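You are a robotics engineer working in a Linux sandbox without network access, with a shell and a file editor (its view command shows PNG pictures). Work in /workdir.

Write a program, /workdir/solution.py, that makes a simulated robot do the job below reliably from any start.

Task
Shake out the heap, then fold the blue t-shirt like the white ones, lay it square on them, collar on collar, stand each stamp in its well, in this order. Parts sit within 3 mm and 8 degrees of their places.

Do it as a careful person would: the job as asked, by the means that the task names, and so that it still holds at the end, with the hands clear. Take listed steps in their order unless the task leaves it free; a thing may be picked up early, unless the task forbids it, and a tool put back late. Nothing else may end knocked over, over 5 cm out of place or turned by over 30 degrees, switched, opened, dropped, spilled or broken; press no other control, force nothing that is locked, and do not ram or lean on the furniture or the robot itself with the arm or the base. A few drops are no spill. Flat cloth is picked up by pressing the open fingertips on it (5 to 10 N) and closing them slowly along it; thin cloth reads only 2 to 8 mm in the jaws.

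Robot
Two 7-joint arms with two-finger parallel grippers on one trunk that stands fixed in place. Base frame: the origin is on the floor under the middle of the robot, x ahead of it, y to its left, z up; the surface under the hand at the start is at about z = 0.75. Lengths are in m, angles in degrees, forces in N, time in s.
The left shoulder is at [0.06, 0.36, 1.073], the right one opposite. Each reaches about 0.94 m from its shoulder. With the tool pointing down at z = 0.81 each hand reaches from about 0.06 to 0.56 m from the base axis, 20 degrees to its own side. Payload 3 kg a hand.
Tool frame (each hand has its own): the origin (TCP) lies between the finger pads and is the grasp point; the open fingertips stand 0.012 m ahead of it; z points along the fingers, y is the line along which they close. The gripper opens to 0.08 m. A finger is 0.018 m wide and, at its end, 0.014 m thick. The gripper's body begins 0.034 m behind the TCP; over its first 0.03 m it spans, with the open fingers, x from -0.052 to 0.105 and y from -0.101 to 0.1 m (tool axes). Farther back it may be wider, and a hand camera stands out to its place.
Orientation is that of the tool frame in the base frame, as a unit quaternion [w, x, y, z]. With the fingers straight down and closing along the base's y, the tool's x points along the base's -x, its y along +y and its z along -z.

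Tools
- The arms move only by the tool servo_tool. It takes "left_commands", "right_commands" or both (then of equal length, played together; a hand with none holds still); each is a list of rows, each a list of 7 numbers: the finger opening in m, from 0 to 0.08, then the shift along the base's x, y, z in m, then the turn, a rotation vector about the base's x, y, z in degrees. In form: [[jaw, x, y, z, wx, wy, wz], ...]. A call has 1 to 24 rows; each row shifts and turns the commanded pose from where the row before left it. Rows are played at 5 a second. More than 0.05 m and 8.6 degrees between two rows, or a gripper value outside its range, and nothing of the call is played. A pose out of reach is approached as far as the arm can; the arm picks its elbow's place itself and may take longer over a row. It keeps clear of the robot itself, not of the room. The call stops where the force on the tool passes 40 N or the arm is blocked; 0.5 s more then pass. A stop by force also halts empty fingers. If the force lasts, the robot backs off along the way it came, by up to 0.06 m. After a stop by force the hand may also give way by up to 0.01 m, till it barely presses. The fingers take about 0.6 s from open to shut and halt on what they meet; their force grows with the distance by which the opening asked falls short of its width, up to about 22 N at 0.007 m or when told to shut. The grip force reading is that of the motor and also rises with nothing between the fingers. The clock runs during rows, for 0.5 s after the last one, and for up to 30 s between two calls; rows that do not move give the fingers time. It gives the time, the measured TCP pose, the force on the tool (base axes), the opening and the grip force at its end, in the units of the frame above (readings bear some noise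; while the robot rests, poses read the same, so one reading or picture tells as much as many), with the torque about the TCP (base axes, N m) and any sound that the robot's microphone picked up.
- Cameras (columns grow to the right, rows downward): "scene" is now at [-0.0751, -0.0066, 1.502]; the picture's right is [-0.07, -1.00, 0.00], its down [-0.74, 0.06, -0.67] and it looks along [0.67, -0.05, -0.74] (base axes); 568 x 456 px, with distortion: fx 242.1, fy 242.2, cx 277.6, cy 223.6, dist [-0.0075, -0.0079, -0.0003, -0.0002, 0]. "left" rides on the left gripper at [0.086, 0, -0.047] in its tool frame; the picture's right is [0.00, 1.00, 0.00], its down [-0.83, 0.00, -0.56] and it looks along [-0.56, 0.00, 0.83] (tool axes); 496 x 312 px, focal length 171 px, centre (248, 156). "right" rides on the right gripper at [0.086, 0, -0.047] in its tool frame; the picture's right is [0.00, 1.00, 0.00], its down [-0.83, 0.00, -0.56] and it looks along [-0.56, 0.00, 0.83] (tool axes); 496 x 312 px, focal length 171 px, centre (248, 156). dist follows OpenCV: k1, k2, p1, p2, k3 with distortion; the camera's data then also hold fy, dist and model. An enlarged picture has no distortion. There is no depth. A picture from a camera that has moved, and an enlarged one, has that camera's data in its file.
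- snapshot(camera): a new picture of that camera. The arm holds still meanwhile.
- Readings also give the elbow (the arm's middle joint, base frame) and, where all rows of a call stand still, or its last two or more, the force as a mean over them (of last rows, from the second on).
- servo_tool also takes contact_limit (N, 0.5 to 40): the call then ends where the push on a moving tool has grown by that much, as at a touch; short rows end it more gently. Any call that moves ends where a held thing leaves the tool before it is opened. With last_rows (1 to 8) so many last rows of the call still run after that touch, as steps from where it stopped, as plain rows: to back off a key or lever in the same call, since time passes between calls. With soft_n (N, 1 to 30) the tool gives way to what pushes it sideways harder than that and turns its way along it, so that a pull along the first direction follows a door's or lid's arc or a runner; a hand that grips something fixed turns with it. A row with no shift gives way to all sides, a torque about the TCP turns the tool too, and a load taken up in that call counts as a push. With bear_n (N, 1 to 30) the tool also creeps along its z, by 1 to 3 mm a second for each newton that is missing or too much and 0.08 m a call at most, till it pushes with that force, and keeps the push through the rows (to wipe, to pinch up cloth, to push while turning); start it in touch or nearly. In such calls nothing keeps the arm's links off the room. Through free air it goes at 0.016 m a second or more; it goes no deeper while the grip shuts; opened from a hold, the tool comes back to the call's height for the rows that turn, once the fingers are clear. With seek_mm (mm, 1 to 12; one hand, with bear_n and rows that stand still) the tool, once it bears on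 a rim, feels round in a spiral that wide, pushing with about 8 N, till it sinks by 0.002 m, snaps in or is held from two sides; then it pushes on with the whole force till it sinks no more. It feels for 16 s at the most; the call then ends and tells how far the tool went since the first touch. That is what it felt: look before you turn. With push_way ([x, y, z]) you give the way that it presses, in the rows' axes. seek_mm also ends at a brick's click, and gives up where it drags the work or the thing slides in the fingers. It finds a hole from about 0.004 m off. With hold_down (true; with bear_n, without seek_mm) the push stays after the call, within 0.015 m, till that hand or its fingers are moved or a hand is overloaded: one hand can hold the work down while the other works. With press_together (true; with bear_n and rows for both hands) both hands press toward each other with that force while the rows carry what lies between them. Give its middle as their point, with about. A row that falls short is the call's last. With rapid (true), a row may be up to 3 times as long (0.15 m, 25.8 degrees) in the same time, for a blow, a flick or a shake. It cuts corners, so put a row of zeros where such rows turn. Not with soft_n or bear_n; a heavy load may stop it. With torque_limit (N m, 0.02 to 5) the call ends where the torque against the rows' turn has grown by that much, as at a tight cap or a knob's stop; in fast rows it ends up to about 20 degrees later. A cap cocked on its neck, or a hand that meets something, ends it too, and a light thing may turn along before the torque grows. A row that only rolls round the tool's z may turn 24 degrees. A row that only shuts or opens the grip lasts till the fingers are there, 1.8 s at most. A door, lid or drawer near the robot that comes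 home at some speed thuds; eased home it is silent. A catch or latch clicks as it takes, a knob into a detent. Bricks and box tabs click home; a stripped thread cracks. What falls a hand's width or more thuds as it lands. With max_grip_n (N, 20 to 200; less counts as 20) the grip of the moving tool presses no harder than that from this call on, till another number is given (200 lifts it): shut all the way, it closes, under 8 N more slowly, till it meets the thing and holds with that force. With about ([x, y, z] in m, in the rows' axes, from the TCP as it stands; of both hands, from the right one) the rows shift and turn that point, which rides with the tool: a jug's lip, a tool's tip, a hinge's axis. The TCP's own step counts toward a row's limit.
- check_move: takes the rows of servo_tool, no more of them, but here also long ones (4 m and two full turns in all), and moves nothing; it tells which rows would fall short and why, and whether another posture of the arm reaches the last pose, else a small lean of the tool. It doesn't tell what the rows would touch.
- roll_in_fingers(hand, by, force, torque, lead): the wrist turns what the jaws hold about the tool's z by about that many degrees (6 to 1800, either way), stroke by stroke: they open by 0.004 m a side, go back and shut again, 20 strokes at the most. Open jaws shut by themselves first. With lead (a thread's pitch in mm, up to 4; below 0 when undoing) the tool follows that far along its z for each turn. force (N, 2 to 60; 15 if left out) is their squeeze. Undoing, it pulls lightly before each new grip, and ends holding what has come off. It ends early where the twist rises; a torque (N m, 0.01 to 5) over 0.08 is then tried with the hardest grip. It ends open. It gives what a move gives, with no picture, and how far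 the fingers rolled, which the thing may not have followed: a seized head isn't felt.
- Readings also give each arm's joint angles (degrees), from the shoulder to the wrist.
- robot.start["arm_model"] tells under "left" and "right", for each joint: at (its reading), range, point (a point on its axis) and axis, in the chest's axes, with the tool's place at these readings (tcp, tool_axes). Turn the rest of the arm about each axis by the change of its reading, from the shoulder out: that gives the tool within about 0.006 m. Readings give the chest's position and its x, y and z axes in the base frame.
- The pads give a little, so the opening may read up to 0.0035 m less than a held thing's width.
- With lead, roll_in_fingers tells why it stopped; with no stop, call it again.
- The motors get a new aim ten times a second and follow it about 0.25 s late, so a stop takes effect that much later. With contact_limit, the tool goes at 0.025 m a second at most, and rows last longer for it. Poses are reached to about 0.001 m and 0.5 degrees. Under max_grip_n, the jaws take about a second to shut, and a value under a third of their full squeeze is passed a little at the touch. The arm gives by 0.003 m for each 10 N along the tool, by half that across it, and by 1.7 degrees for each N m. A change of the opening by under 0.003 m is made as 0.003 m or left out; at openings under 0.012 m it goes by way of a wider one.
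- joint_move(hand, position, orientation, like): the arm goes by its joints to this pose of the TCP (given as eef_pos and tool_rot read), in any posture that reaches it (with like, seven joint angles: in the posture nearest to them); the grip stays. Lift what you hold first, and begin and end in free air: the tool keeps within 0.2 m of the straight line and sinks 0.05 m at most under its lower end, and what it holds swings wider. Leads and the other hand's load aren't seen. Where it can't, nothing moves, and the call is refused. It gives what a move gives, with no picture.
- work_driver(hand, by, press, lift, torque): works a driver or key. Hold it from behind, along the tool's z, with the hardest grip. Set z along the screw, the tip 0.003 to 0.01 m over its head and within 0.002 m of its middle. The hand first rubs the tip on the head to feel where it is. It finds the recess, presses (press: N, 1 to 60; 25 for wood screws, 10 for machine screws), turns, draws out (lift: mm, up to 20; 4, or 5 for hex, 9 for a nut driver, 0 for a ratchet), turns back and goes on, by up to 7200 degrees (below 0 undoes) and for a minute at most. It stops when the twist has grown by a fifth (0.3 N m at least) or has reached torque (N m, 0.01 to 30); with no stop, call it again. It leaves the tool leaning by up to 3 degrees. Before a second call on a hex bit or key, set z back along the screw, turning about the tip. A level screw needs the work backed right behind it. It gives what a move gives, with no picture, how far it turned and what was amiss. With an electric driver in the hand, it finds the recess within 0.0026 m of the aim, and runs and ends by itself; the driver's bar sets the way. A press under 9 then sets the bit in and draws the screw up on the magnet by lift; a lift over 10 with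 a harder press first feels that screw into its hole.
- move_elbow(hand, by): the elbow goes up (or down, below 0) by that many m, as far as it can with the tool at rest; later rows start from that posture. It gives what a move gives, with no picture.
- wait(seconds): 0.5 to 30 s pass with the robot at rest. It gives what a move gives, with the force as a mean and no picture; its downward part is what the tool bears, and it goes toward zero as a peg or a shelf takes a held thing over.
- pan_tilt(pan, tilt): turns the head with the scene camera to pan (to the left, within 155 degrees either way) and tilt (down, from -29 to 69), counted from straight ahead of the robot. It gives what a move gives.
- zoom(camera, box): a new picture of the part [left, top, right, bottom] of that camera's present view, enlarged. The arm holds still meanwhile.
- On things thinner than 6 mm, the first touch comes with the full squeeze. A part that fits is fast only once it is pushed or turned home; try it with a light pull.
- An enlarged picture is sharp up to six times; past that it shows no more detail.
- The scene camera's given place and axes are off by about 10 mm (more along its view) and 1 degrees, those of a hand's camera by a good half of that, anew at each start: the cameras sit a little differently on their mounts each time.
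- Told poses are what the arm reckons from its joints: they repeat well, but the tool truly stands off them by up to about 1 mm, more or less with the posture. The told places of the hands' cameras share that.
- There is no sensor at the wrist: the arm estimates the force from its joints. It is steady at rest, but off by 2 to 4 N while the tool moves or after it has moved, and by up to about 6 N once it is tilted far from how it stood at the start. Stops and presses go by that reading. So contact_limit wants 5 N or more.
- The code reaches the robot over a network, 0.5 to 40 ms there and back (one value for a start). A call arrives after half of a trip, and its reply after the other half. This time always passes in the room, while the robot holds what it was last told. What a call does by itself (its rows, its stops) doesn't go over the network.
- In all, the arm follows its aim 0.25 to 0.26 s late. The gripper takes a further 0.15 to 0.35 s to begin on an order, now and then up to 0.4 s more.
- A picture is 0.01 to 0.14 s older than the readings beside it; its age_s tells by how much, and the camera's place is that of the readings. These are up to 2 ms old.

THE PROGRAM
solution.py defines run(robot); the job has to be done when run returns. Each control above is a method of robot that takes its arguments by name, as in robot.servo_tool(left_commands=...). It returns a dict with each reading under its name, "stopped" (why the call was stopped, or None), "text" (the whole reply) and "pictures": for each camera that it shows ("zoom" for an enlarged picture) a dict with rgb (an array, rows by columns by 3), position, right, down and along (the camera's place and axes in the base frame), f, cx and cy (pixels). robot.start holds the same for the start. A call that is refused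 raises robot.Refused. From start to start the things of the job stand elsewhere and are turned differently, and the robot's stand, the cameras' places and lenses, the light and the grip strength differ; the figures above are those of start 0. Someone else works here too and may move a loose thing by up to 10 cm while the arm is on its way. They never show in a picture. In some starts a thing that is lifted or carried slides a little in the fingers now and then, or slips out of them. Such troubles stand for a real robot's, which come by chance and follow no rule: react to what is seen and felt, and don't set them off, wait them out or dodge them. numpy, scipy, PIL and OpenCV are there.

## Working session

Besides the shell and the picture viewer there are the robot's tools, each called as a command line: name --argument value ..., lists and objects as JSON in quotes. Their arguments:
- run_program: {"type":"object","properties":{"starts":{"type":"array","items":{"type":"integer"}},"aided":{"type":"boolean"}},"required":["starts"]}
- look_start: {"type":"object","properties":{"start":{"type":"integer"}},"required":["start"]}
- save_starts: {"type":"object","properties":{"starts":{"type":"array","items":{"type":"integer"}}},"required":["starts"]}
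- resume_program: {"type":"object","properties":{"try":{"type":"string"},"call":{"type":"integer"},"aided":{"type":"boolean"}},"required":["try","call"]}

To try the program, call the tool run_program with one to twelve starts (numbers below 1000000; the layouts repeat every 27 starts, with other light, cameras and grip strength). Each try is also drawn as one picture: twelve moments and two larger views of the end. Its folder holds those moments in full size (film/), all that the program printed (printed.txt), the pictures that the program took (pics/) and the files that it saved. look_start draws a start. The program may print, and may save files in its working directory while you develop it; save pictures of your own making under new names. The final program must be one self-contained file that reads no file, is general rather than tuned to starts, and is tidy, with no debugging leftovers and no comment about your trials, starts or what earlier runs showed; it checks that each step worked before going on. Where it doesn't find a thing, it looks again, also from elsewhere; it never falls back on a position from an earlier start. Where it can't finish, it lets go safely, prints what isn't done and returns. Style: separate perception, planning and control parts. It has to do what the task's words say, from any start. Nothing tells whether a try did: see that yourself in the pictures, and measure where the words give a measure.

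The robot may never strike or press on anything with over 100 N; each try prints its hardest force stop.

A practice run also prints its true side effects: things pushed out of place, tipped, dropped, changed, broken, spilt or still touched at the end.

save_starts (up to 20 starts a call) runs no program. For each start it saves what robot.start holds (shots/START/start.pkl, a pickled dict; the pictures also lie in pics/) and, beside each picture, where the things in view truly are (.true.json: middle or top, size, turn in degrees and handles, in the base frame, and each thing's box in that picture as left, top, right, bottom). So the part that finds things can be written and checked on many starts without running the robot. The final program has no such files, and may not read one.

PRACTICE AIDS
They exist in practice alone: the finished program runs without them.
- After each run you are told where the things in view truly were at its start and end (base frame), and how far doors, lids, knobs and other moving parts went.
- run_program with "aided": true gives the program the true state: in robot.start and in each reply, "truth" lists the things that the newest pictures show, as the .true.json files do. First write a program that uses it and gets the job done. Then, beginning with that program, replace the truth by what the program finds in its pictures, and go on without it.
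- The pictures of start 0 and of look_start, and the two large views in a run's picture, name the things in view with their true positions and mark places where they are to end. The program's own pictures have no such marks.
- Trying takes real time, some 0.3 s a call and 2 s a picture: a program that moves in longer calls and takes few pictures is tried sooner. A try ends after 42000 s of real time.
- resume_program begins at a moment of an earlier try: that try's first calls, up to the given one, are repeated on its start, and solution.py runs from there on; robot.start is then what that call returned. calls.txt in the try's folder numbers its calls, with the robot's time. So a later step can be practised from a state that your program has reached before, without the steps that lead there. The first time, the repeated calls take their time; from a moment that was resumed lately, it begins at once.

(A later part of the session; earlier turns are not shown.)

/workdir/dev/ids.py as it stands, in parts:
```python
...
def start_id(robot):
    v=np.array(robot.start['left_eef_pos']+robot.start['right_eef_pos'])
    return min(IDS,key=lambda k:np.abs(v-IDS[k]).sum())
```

View /workdir/v/a.png

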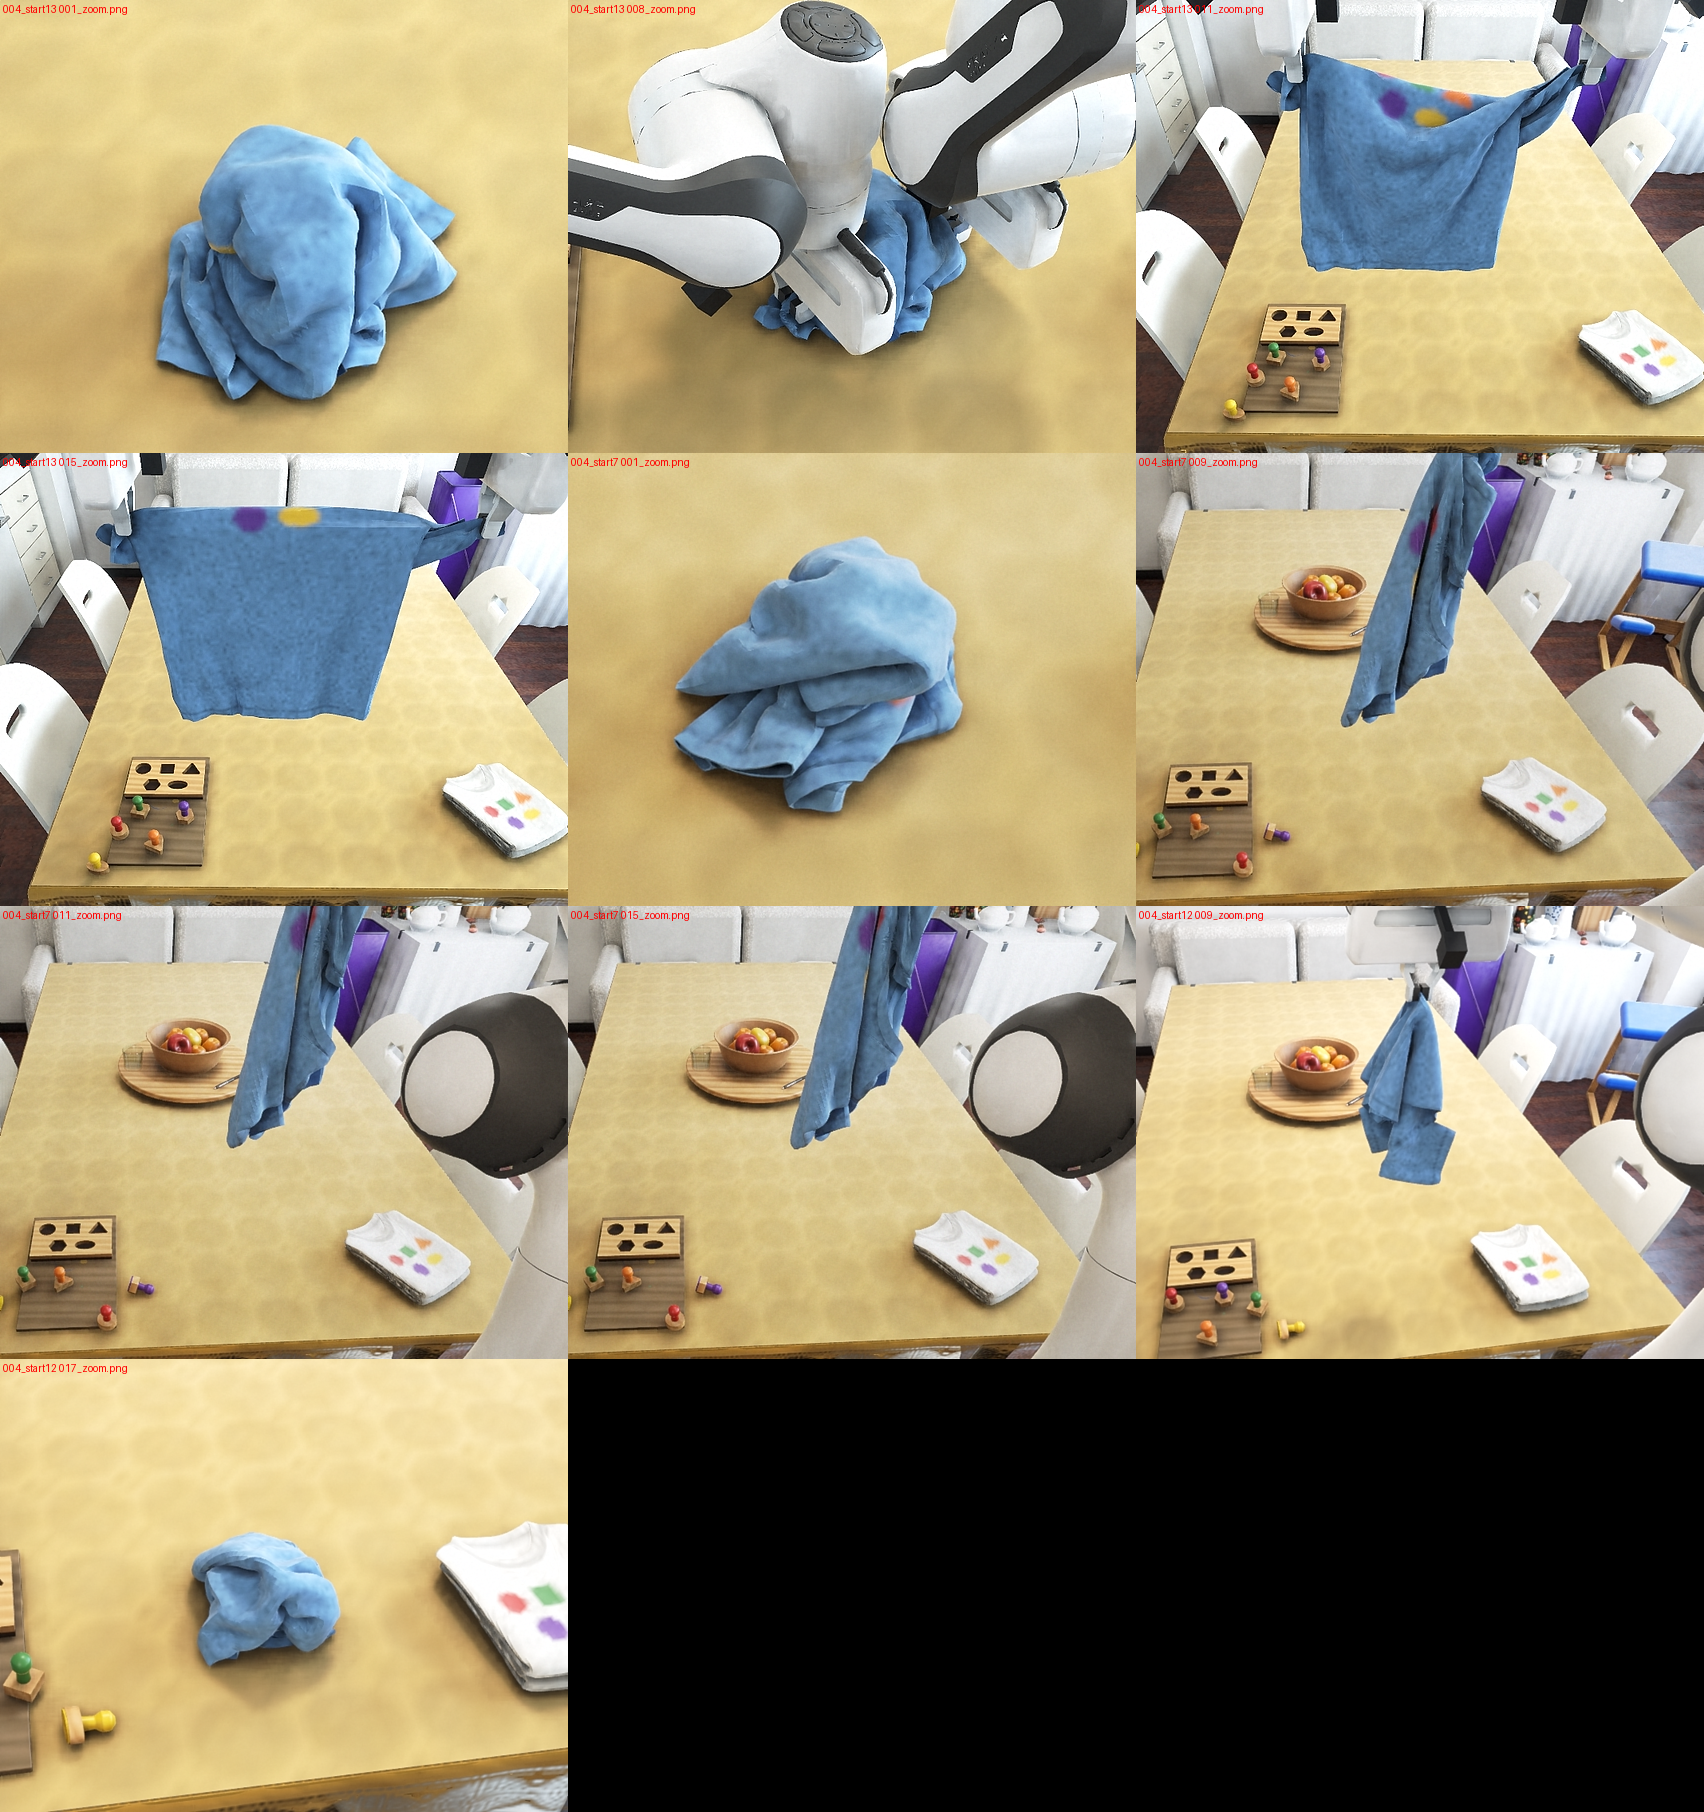

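```bash
cd /workdir
mkdir -p src; cat > src/a_geom.py <<'E'
import numpy as np
import cv2
from scipy import ndimage
from scipy.optimize import least_squares
from scipy.spatial.transform import Rotation

HANDS = ("left", "right")
SHOULDER = {"left": np.array([0.06, 0.36, 1.073]), "right": np.array([0.06, -0.36, 1.073])}
CAMERA_IN_TOOL = np.array([0.086, 0.0, -0.047])
UP = np.array([0.0, 0.0, 1.0])


def unit(v):
    v = np.asarray(v, float)
    return v / max(np.linalg.norm(v), 1e-12)


def turn(vector):
    """Rotation matrix of a rotation vector in degrees."""
    return Rotation.from_rotvec(np.radians(vector)).as_matrix()


def turn_vector(matrix):
    return np.degrees(Rotation.from_matrix(matrix).as_rotvec())


def heading(v):
    return float(np.degrees(np.arctan2(v[1], v[0])))


def direction(angle):
    return np.array([np.cos(np.radians(angle)), np.sin(np.radians(angle))])


def wrap(angle, period=360.0):
    return (angle + period / 2) % period - period / 2


def at_height(point, z):
    return np.array([point[0], point[1], z], float)


class Pose:
    """A hand's pose: az is the heading of its camera's side, lean raises that side, roll tips it sideways."""

    def __init__(self, p, az, lean=0.0, roll=0.0, jaw=0.08):
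        self.p, self.az, self.lean, self.roll, self.jaw = np.array(p, float), az, lean, roll, jaw

    @property
    def R(self):
        return turn([0, 0, self.az]) @ turn([self.roll, 0, 0]) @ turn([0, -self.lean, 0]) @ np.diag([1.0, -1.0, -1.0])

    def but(self, z=None, by=(0, 0, 0), **changes):
        pose = Pose(**{**vars(self), **changes})
        pose.p += by
        if z is not None:
            pose.p[2] = z
        return pose

    def toward(self, other, s):
        mix = lambda a, b: a + (b - a) * s
        return Pose(mix(self.p, other.p), mix(self.az, other.az), mix(self.lean, other.lean),
                    mix(self.roll, other.roll), other.jaw)
E
cat > dev/ctl0.py <<'E'
import time,pickle
class Arms:
    def __init__(self, robot):
        self.robot = robot
        self.state = dict(robot.start)
        self.pose, self.aim = {}, {}
        for hand in HANDS:
            p, R = self.measured(hand)
            self.aim[hand] = (p, R)
            az = heading(np.cross(UP, R[:, 1]))
            mid = heading(p - SHOULDER[hand]) + (135 if hand == "left" else -135)
            az = mid + wrap(az - mid)
            jaw = 0.0 if self.state[hand + "_finger_force"] > 5 else min(0.08, self.state[hand + "_width"])
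            self.pose[hand] = Pose(p, az, np.degrees(np.arctan2(R[2, 0], -R[2, 2])), 0.0, jaw)

    def measured(self, hand):
        w, x, y, z = self.state[hand + "_tool_rot"]
        return np.array(self.state[hand + "_eef_pos"]), Rotation.from_quat([x, y, z, w]).as_matrix()

    def take(self, reply):
        self.state.update({k: v for k, v in reply.items() if k != "pictures"})
        return reply

    def run(self, *legs, **options):
        """Each leg: dict(left=Pose, right=Pose, step=m per row, rows=least number of rows)."""
        hands = [h for h in HANDS if any(h in leg for leg in legs)]
        now = dict(self.pose); path = []
        for leg in legs:
            step = leg.get("step", 0.048); spin = leg.get("spin", 8.0 if step <= 0.05 else 20.0)
            n = leg.get("rows", 1)
            for h in hands:
                a, b = now[h], leg.get(h, now[h])
                n = max(n, np.ceil(np.linalg.norm(b.p - a.p) / step - 1e-6),
                        np.ceil((np.hypot(b.az - a.az, b.lean - a.lean) + abs(b.roll - a.roll)) / spin))
            path += [{h: now[h].toward(leg.get(h, now[h]), (i + 1) / n) for h in hands} for i in range(int(n))]
            now.update(path[-1])
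        while path:
            part, path = path[:24], path[24:]
            rows = {h: [] for h in hands}
            for poses in part:
                for h, pose in poses.items():
                    p, R = self.aim[h]
                    rows[h].append([float(v) for v in (pose.jaw, *(pose.p - p), *turn_vector(pose.R @ R.T))])
                    self.aim[h], self.pose[h] = (pose.p, pose.R), pose
            table = np.concatenate([rows[h] for h in hands])
            rapid = np.linalg.norm(table[:, 1:4], axis=1).max() > 0.0499 or np.linalg.norm(table[:, 4:], axis=1).max() > 8.55
            reply = self.take(self.robot.servo_tool(**{h + "_commands": rows[h] for h in hands}, **({"rapid": True} if rapid else {}), **options))
            short = False
            for h in hands:
                p, R = self.measured(h)
                e=np.linalg.norm(p - self.aim[h][0]); er=np.linalg.norm(turn_vector(R @ self.aim[h][1].T))
                if reply["stopped"] or e > 0.014 or er > 5:
                    LOG('   !!',h,reply['stopped'],'err',round(e,3),round(er,1),[l for l in reply['text'].split('\n') if not l.startswith(('left','right','chest','head','time'))])
                    self.aim[h], self.pose[h], short = (p, R), self.pose[h].but(p=p), True
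            if short:
                return False
        return True
T0=time.time()
def LOG(*a):
    with open('log.txt','a') as f: print(*a,file=f)
class Dev:
    def __init__(s,robot):
        s.r=robot; s.a=Arms(robot); s.n=0; s.scene=robot.start.get('pictures',{}).get('scene') or robot.snapshot(camera='scene')['pictures']['scene']; s.T={}
        s.note(robot.start)
    def note(s,r):
        for t in r.get('truth') or []:
            if t['name']!='folded white t-shirt' or t['centre'][2]>0.77: s.T[t['name']]=t
    def log(s,tag):
        L=s.a.state
        LOG(f"[{tag}] t={L['time_s']} real={time.time()-T0:.0f}",' | '.join(f"{h[0]} {L[h+'_eef_pos']} w={L[h+'_width']} F={L[h+'_wrist_force']} q={np.round(L[h+'_joint angles']).astype(int).tolist()}" for h in HANDS))
    def keep(s,tag,r,cam):
        s.note(r); s.n+=1; pic=list(r['pictures'].values())[0]
        cv2.imwrite(f'p{s.n:03d}_{tag}.png',pic['rgb'][...,::-1])
        pickle.dump(dict(cam=cam,pic={k:v for k,v in pic.items() if k!='rgb'},state={k:v for k,v in s.a.state.items() if k not in('pictures','text','truth','arm_model')},truth=dict(s.T)),open(f'p{s.n:03d}_{tag}.pkl','wb'))
        return pic
    def snap(s,tag,cam): return s.keep(tag,s.r.snapshot(camera=cam),cam)
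    def zoom(s,tag,P,size,cam='scene',view=None):
        c=view or s.scene
        d=np.array(P)-c['position']; z=d@c['along']; u=c['cx']+c['f']*(d@c['right'])/z; v=c['cy']+c['f']*(d@c['down'])/z
        H,W=c['rgb'].shape[:2]; h=min(c['f']*size/z/2,H/2); w=h*W/H
        u=np.clip(u,w,W-w); v=np.clip(v,h,H-h)
        return s.keep(tag,s.r.zoom(camera=cam,box=[int(u-w),int(v-h),int(u+w),int(v+h)]),cam)
    def shirt(s,tag,P,size):
        s.pic=s.zoom(tag,P,size); t=s.T['blue t-shirt']; LOG('   truth',tag,{k:t[k] for k in('own_corners','neck','lies_open','top_z')})
        return np.array(t['own_corners']+[t['neck']])
E
cat > dev/e3.py <<'E'
def view_pose(target,dist,az,lean):
    q=Pose([0,0,0],az,lean); R=q.R
    cam=np.array(target)-dist*(R@unit([-0.56,0,0.83]))
    return q.but(p=cam-R@CAMERA_IN_TOOL)
def stance(hand,p,z=None,jaw=0.0,daz=0,minlean=0):
    d=np.array(p[:2])-SHOULDER[hand][:2]; r=np.linalg.norm(d)
    z=p[2] if z is None else z
    lean=max(minlean,np.interp(r,[0.55,0.82],[0,32]))+np.interp(z,[0.85,1.35],[0,np.interp(r,[0.35,0.6],[10,55])])
    return Pose(at_height(p,z),heading(d)+daz+(5 if hand=='left' else -5),lean,0,jaw)
def touch_z(lean): return 0.75+0.012*np.cos(np.radians(lean))+0.008*abs(np.sin(np.radians(lean)))-0.001
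def pinch(D,pts,jaw=0.035,lift=0.08,minlean=0):
    A=D.a; P={h:(p if isinstance(p,Pose) else stance(h,p,0.76,jaw,minlean=minlean)) for h,p in pts.items()}
    P={h:q.but(z=touch_z(q.lean),jaw=jaw) for h,q in P.items()}
    A.run({**{h:A.pose[h].but(z=max(0.9,A.pose[h].p[2])) for h in P},'step':0.1},{**{h:q.but(z=0.9) for h,q in P.items()},'step':0.1})
    A.run({**{h:q.but(by=(0,0,0.02)) for h,q in P.items()}},{**P,'step':0.011},P,{h:q.but(jaw=0) for h,q in P.items()},{**{h:q.but(jaw=0,by=(0,0,lift)) for h,q in P.items()},'step':0.03})
    D.log('pinched')
def release(D,hands,jaw=0.04):
    A=D.a; A.run({h:A.pose[h].but(jaw=jaw) for h in hands},{**{h:A.pose[h].but(jaw=jaw,z=0.93) for h in hands}}); D.log('released')
PARK={'left':Pose([0.42,0.36,1.08],0,10),'right':Pose([0.40,-0.58,1.08],-35,10)}
def park(D,hands): D.a.run({**{h:PARK[h] for h in hands},'step':0.1})
def single_lay(D,hand,a,b,length):
    A=D.a; a=np.array(a); b=np.array(b); q=A.pose[hand]
    top=0.75+length+0.06
    A.run({hand:stance(hand,(q.p[:2]+a)/2,top-0.05),'step':0.1},{hand:stance(hand,a,top+0.06),'step':0.1},{hand:stance(hand,a,top),'step':0.1},{hand:stance(hand,a,top+0.06),'step':0.1},{hand:stance(hand,a,top),'step':0.1})
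    D.log('hang'); K=D.shirt('hang',at_height(a,1.05),0.7)
    z0=top-(K[:,2].min()-0.75)
    A.run({hand:stance(hand,a,z0+0.01),'step':0.06},{hand:stance(hand,a+(b-a)*0.3,z0-0.09),'step':0.06},{hand:stance(hand,b,0.785),'step':0.06}); D.log('laid')
def stretch(D,c,first,last):
    A=D.a
    def pair(w,x=c[0],z=1.25): return {'left':stance('left',[x,c[1]+w/2,z]),'right':stance('right',[x,c[1]-w/2,z])}
    mid=(A.pose['left'].p+A.pose['right'].p)/2
    A.run({**{h:stance(h,mid+unit(A.pose[h].p-mid)*first/2,1.1) for h in HANDS},'step':0.09},{**pair(first),'step':0.08}); D.log('spread')
    D.shirt('spread',at_height(c,1.1),0.6)
    if last>first:
        L,R=A.pose['left'],A.pose['right']; e=(last-first)/2
        A.run({'left':L.but(by=(0,e,0)),'right':R.but(by=(0,-e,0)),'step':0.01},contact_limit=5.5); D.log('taut')
    w=A.measured('left')[0][1]-A.measured('right')[0][1]-(0.015 if last>first else 0)
    A.run(pair(w),*[{**pair(w,c[0]+dx,1.25+dz),'step':0.14} for dx,dz in((0.05,0.05),(-0.03,-0.03),(0.05,0.05),(-0.03,-0.03),(0,0))]); D.log('shaken')
    return w,D.shirt('taut',at_height(c,1.1),0.6)
def pair_lay(D,y,w,path):
    A=D.a
    A.run(*[{'left':stance('left',[x,y+w/2,z],minlean=15),'right':stance('right',[x,y-w/2,z]),'step':st} for x,z,st in path]); D.log('pairlaid')
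def collect(D):
    A=D.a; B=np.array(D.T['stamp board']['centre'])
    D.zoom('sc_board',B,0.36); D.zoom('sc_all',B+[0,-0.35,0],0.8); D.zoom('sc_pile',B+[0,-0.66,0],0.36)
    W=np.array(D.T['folded white t-shirt']['centre']) if 'folded white t-shirt' in D.T else B+[0,-0.66,0.03]
    for k,(az,lean) in enumerate(((180,12),(90,20),(0,26))):
        A.run({'left':view_pose(B+[-0.02,0,0],0.30,az,lean),'right':view_pose(W,0.30,-az,lean),'step':0.1}); D.log('view')
        v=D.snap(f'L{k}','left')
        for n,t in list(D.T.items()):
            if n.endswith('stamp'): D.zoom(f'L{k}_{n[:3]}',t['centre'],0.09,'left',v)
        D.zoom(f'L{k}_holder',D.T['stamp holder']['centre'],0.2 if k==1 else 0.15,'left',v)
        v=D.snap(f'R{k}','right'); D.zoom(f'R{k}_pile',W,0.3,'right',v)
    park(D,HANDS); D.zoom('sc_board',B,0.36); D.zoom('sc_all',B+[0,-0.35,0],0.8); D.zoom('sc_pile',W,0.36)
def run(robot):
    D=Dev(robot); A=D.a; sid=start_id(robot); LOG('start',sid)
    collect(D)
    o=np.array(D.T['stamp board']['centre'][:2])-[0.576,0.126]
    y=o[1]-0.205; edge=0.385+o[0]; C=np.array([edge+0.22,y,0.76]); far=min(edge+0.45,0.80)
    look=lambda tag: D.shirt(tag,C,0.55)
    K=look('heap'); c=np.array(D.T['blue t-shirt']['centre'])
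    def inset(K,i,d=0.014):
        return K[i,:2]+d*unit(np.array(D.T['blue t-shirt']['centre'][:2])-K[i,:2])
    general=sid in (14,9,2,15,16,21)
    if general:
        A.run({'right':stance('right',c,0.92,0.04),'step':0.1})
        q=stance('right',c,0.838,0.04); A.run({'right':q},{'right':q.but(jaw=0)},{'right':q.but(jaw=0,z=0.92)}); D.log('top')
        single_lay(D,'right',[edge+0.1,y],[edge+0.42,y],0.32); release(D,['right']); park(D,['right'])
        K=look('lay1'); i=np.argmin(K[:4,0])
    else: i=2
    pinch(D,{'right':inset(K,i)})
    single_lay(D,'right',[far+0.03,y-0.03],[edge+0.04,y],0.53); release(D,['right']); park(D,['right'])
    K=look('lay2'); j=np.argmax(K[:4,0]) if general else 3
    LOG('corners',i,j)
    pinch(D,{'left':inset(K,i),'right':inset(K,j)})
    hc=[edge+0.10,y]
    w,K=stretch(D,hc,0.42,0.56)
    away=lambda end:[(edge-0.02,1.16,0.08),(edge+0.03,1.03,0.06),(end-0.1,0.83,0.06),(end,0.80,0.04)]
    end=min(edge+0.37,0.83)
    pair_lay(D,y,w,away(end))
    if min(i,j)<2:
        h='left' if i<2 else 'right'; release(D,[h]); park(D,[h]); K=look('diag'); k=5-max(i,j)
        pinch(D,{h:inset(K,k)})
        w,K=stretch(D,hc,0.42,0.56); pair_lay(D,y,w,away(end))
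    release(D,HANDS); park(D,HANDS); K=look('flat1')
    def top(tag):
        A.run({'right':view_pose(C,0.42,0,34),'step':0.1}); v=D.snap(tag,'right'); D.zoom(tag+'z',C,0.5,'right',v); park(D,['right'])
    top('top1')
    if general: return
    hl,hr=sorted(K[:2,:2],key=lambda p:-p[1]); u=unit(hr-hl); n=np.array([-u[1],u[0]])
    pinch(D,{'left':hl+0.02*u+0.015*n,'right':hr-0.02*u+0.015*n},minlean=15)
    w,K=stretch(D,[edge+0.15,y],0.255,0.255)
    if sid in (0,17,22): path=[(min(edge+0.48,0.84),1.17,0.08),(min(edge+0.42,0.80),1.10,0.06),(edge+0.1,0.82,0.06),(edge+0.03,0.78,0.04)]
    else: path=[(edge+0.0,1.2,0.1),(min(edge+0.42,0.80),1.17,0.145),(edge+0.2,0.92,0.145),(edge+0.1,0.82,0.06),(edge+0.03,0.78,0.04)]
    pair_lay(D,y,w,path); release(D,HANDS); park(D,HANDS); K=look('flat2'); top('top2')
E
cat src/a_geom.py dev/ctl0.py dev/ids.py dev/e3.py > solution.py; python3 -c "
exec(open('solution.py').read())
print(Pose([0,0,0],180,0).R.round(2), Pose([0,0,0],0,30).R.round(2)); print(vars(view_pose([.55,.12,.75],.3,180,12)),vars(view_pose([.55,.12,.75],.3,0,26)))
import pickle
class R: start=pickle.load(open('shots/0/start.pkl','rb'))
print({h:vars(p) for h,p in Arms(R).pose.items()})"
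```

```text
[[-1.  0.  0.]
 [ 0.  1.  0.]
 [ 0.  0. -1.]] [[ 0.87  0.    0.5 ]
 [ 0.   -1.    0.  ]
 [ 0.5   0.   -0.87]]
{'p': array([0.51193049, 0.12      , 0.96428712]), 'az': 180, 'lean': 12, 'roll': 0.0, 'jaw': 0.08} {'p': array([0.53509793, 0.12      , 0.96713172]), 'az': 0, 'lean': 26, 'roll': 0.0, 'jaw': 0.08}
{'left': {'p': array([0.6162, 0.2257, 1.0711]), 'az': 179.8855230703867, 'lean': np.float64(0.11447692961329094), 'roll': 0.0, 'jaw': 0.08}, 'right': {'p': array([ 0.5378, -0.2389,  1.1002]), 'az': -180.0, 'lean': np.float64(-0.0), 'roll': 0.0, 'jaw': 0.08}}
```

```bash
cd /workdir; cat > dev/mock.py <<'E'
import pickle,json,sys,os,numpy as np
from scipy.spatial.transform import Rotation as Rot
class Mock:
    class Refused(Exception): pass
    def __init__(s,sid):
        s.start=pickle.load(open(f'/workdir/shots/{sid}/start.pkl','rb'))
        s.start['truth']=json.load(open(f'/workdir/shots/{sid}/pics/000_scene.true.json'))['things']
        s.s=dict(s.start); s.calls=0
    def servo_tool(s,left_commands=None,right_commands=None,rapid=False,**k):
        s.calls+=1; m=3 if rapid else 1
        for h,rows in(('left',left_commands),('right',right_commands)):
            if rows is None: continue
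            assert 1<=len(rows)<=24; n=len(rows)
            for r in rows:
                assert 0<=r[0]<=0.08 and np.linalg.norm(r[1:4])<=0.05*m and np.linalg.norm(r[4:])<=8.6*m,r
                s.s[h+'_eef_pos']=list(np.round(np.array(s.s[h+'_eef_pos'])+r[1:4],5).tolist()); w,x,y,z=s.s[h+'_tool_rot']
                q=(Rot.from_rotvec(np.radians(r[4:]))*Rot.from_quat([x,y,z,w])).as_quat(); s.s[h+'_tool_rot']=[q[3],*q[:3]]; s.s[h+'_width']=max(r[0],0.004)
        s.s['time_s']=round(s.s['time_s']+0.5+0.2*n,1); return dict(s.s,pictures={})
    def snapshot(s,camera): return dict(s.s,pictures={camera:s.start['pictures'][camera]})
    def zoom(s,camera,box):
        H,W=s.start['pictures'][camera]['rgb'].shape[:2]
        return dict(s.s,pictures={'zoom':s.start['pictures'][camera]})
    def wait(s,seconds): return dict(s.s)
    def pan_tilt(s,pan,tilt): return dict(s.s)
if __name__=='__main__':
    src=open('/workdir/solution.py').read(); os.makedirs('/tmp/mock',exist_ok=True); os.chdir('/tmp/mock')
    for sid in sys.argv[1:]:
        os.system('rm -f /tmp/mock/*'); G={}; exec(compile(src,'/workdir/solution.py','exec'),G); m=Mock(int(sid)); G['run'](m); print(sid,'ok',m.s['time_s'],m.calls)
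E
python3 dev/mock.py 14 0; cut -c1-150 /tmp/mock/log.txt | grep -v truth | sed 's/F=[^|]*//g' | tail -32
```

```text
14 ok 65.6 34
0 ok 55.9 29
start 0
[view] t=1.1 real=0 l [0.51792, 0.12601, 0.96829] w=0.08 | r [0.54992, -0.493, 0.99529] w=0.08 
[view] t=2.6 real=0 l [0.55597, 0.13391, 0.97149] w=0.08 | r [0.58797, -0.5009, 0.99849] w=0.08 
[view] t=4.1 real=0 l [0.54107, 0.12601, 0.97114] w=0.08 | r [0.57307, -0.493, 0.99814] w=0.08 
[pinched] t=9.4 real=0 l [0.41996, 0.36001, 1.08001] w=0.08 | r [0.55312, -0.15255, 0.84101] w=0.004 
[hang] t=11.9 real=0 l [0.41996, 0.36001, 1.08001] w=0.08 | r [0.82994, -0.23497, 1.34001] w=0.004 
[laid] t=15.2 real=0 l [0.41996, 0.36001, 1.08001] w=0.08 | r [0.42494, -0.20497, 0.78502] w=0.004 
[released] t=16.7 real=1 l [0.41996, 0.36001, 1.08001] w=0.08 | r [0.42494, -0.20497, 0.93002] w=0.04 
corners 2 3
[pinched] t=22.6 real=1 l [0.5531, -0.15257, 0.84299] w=0.004 | r [0.64342, -0.30085, 0.84159] w=0.004 F
[spread] t=24.7 real=1 l [0.48494, 0.00499, 1.25003] w=0.004 | r [0.48498, -0.41493, 1.25003] w=0.004 
[taut] t=26.6 real=1 l [0.48494, 0.07499, 1.25003] w=0.004 | r [0.48498, -0.48493, 1.25003] w=0.004 
[shaken] t=28.5 real=1 l [0.48494, 0.06745, 1.25003] w=0.004 | r [0.48498, -0.47739, 1.25003] w=0.004 
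[pairlaid] t=31.8 real=1 l [0.75494, 0.06745, 0.80006] w=0.004 | r [0.75498, -0.47739, 0.80006] w=0.004 
[released] t=33.1 real=1 l [0.75494, 0.06745, 0.93005] w=0.04 | r [0.75498, -0.47739, 0.93005] w=0.04 
[pinched] t=42.2 real=1 l [0.66417, -0.2434, 0.84351] w=0.004 | r [0.62699, -0.25262, 0.84276] w=0.004 F
[spread] t=44.3 real=1 l [0.53493, -0.07748, 1.25011] w=0.004 | r [0.53495, -0.33242, 1.25008] w=0.004 F
[shaken] t=46.0 real=1 l [0.53493, -0.07751, 1.25011] w=0.004 | r [0.53495, -0.33239, 1.25008] w=0.004 F
[pairlaid] t=49.9 real=1 l [0.41495, -0.07751, 0.78012] w=0.004 | r [0.41498, -0.33239, 0.78009] w=0.004
[released] t=51.4 real=1 l [0.41495, -0.07751, 0.93012] w=0.04 | r [0.41498, -0.33239, 0.93009] w=0.04 F
```

```bash
cd /workdir; python3 - <<'E'
s=open('dev/ctl0.py').read()
s=s.replace("8.0 if step <= 0.05 else 20.0","8.0 if step <= 0.05 else 15.0")
s=s.replace("""                    self.aim[h], self.pose[h], short = (p, R), self.pose[h].but(p=p), True""","""                    self.aim[h], self.pose[h], short = (p, R), self.pose[h].fitted(p, R), True""")
open('dev/ctl0.py','w').write(s)
s=open('src/a_geom.py').read()
s+='''
    def fitted(self, p, R):
        """The pose at p with orientation R, its heading counted on from this one's."""
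        az, roll, lean = Rotation.from_matrix(R @ np.diag([1.0, -1.0, -1.0])).as_euler("ZXY", degrees=True)
        return Pose(p, self.az + wrap(az - self.az), -lean, roll, self.jaw)
'''
open('src/a_geom.py','w').write(s)
E
cat src/a_geom.py dev/ctl0.py dev/ids.py dev/e3.py > solution.py; python3 dev/mock.py 14 0; python3 -c "
exec(open('solution.py').read())
q=Pose([0,0,0],200,70,10); print(vars(q.but(az=170).fitted(q.p,q.R)))"
```

```text
14 ok 66.8 34
0 ok 57.9 29
{'p': array([0., 0., 0.]), 'az': np.float64(200.0), 'lean': np.float64(70.0), 'roll': np.float64(10.000000000000002), 'jaw': 0.08}
```

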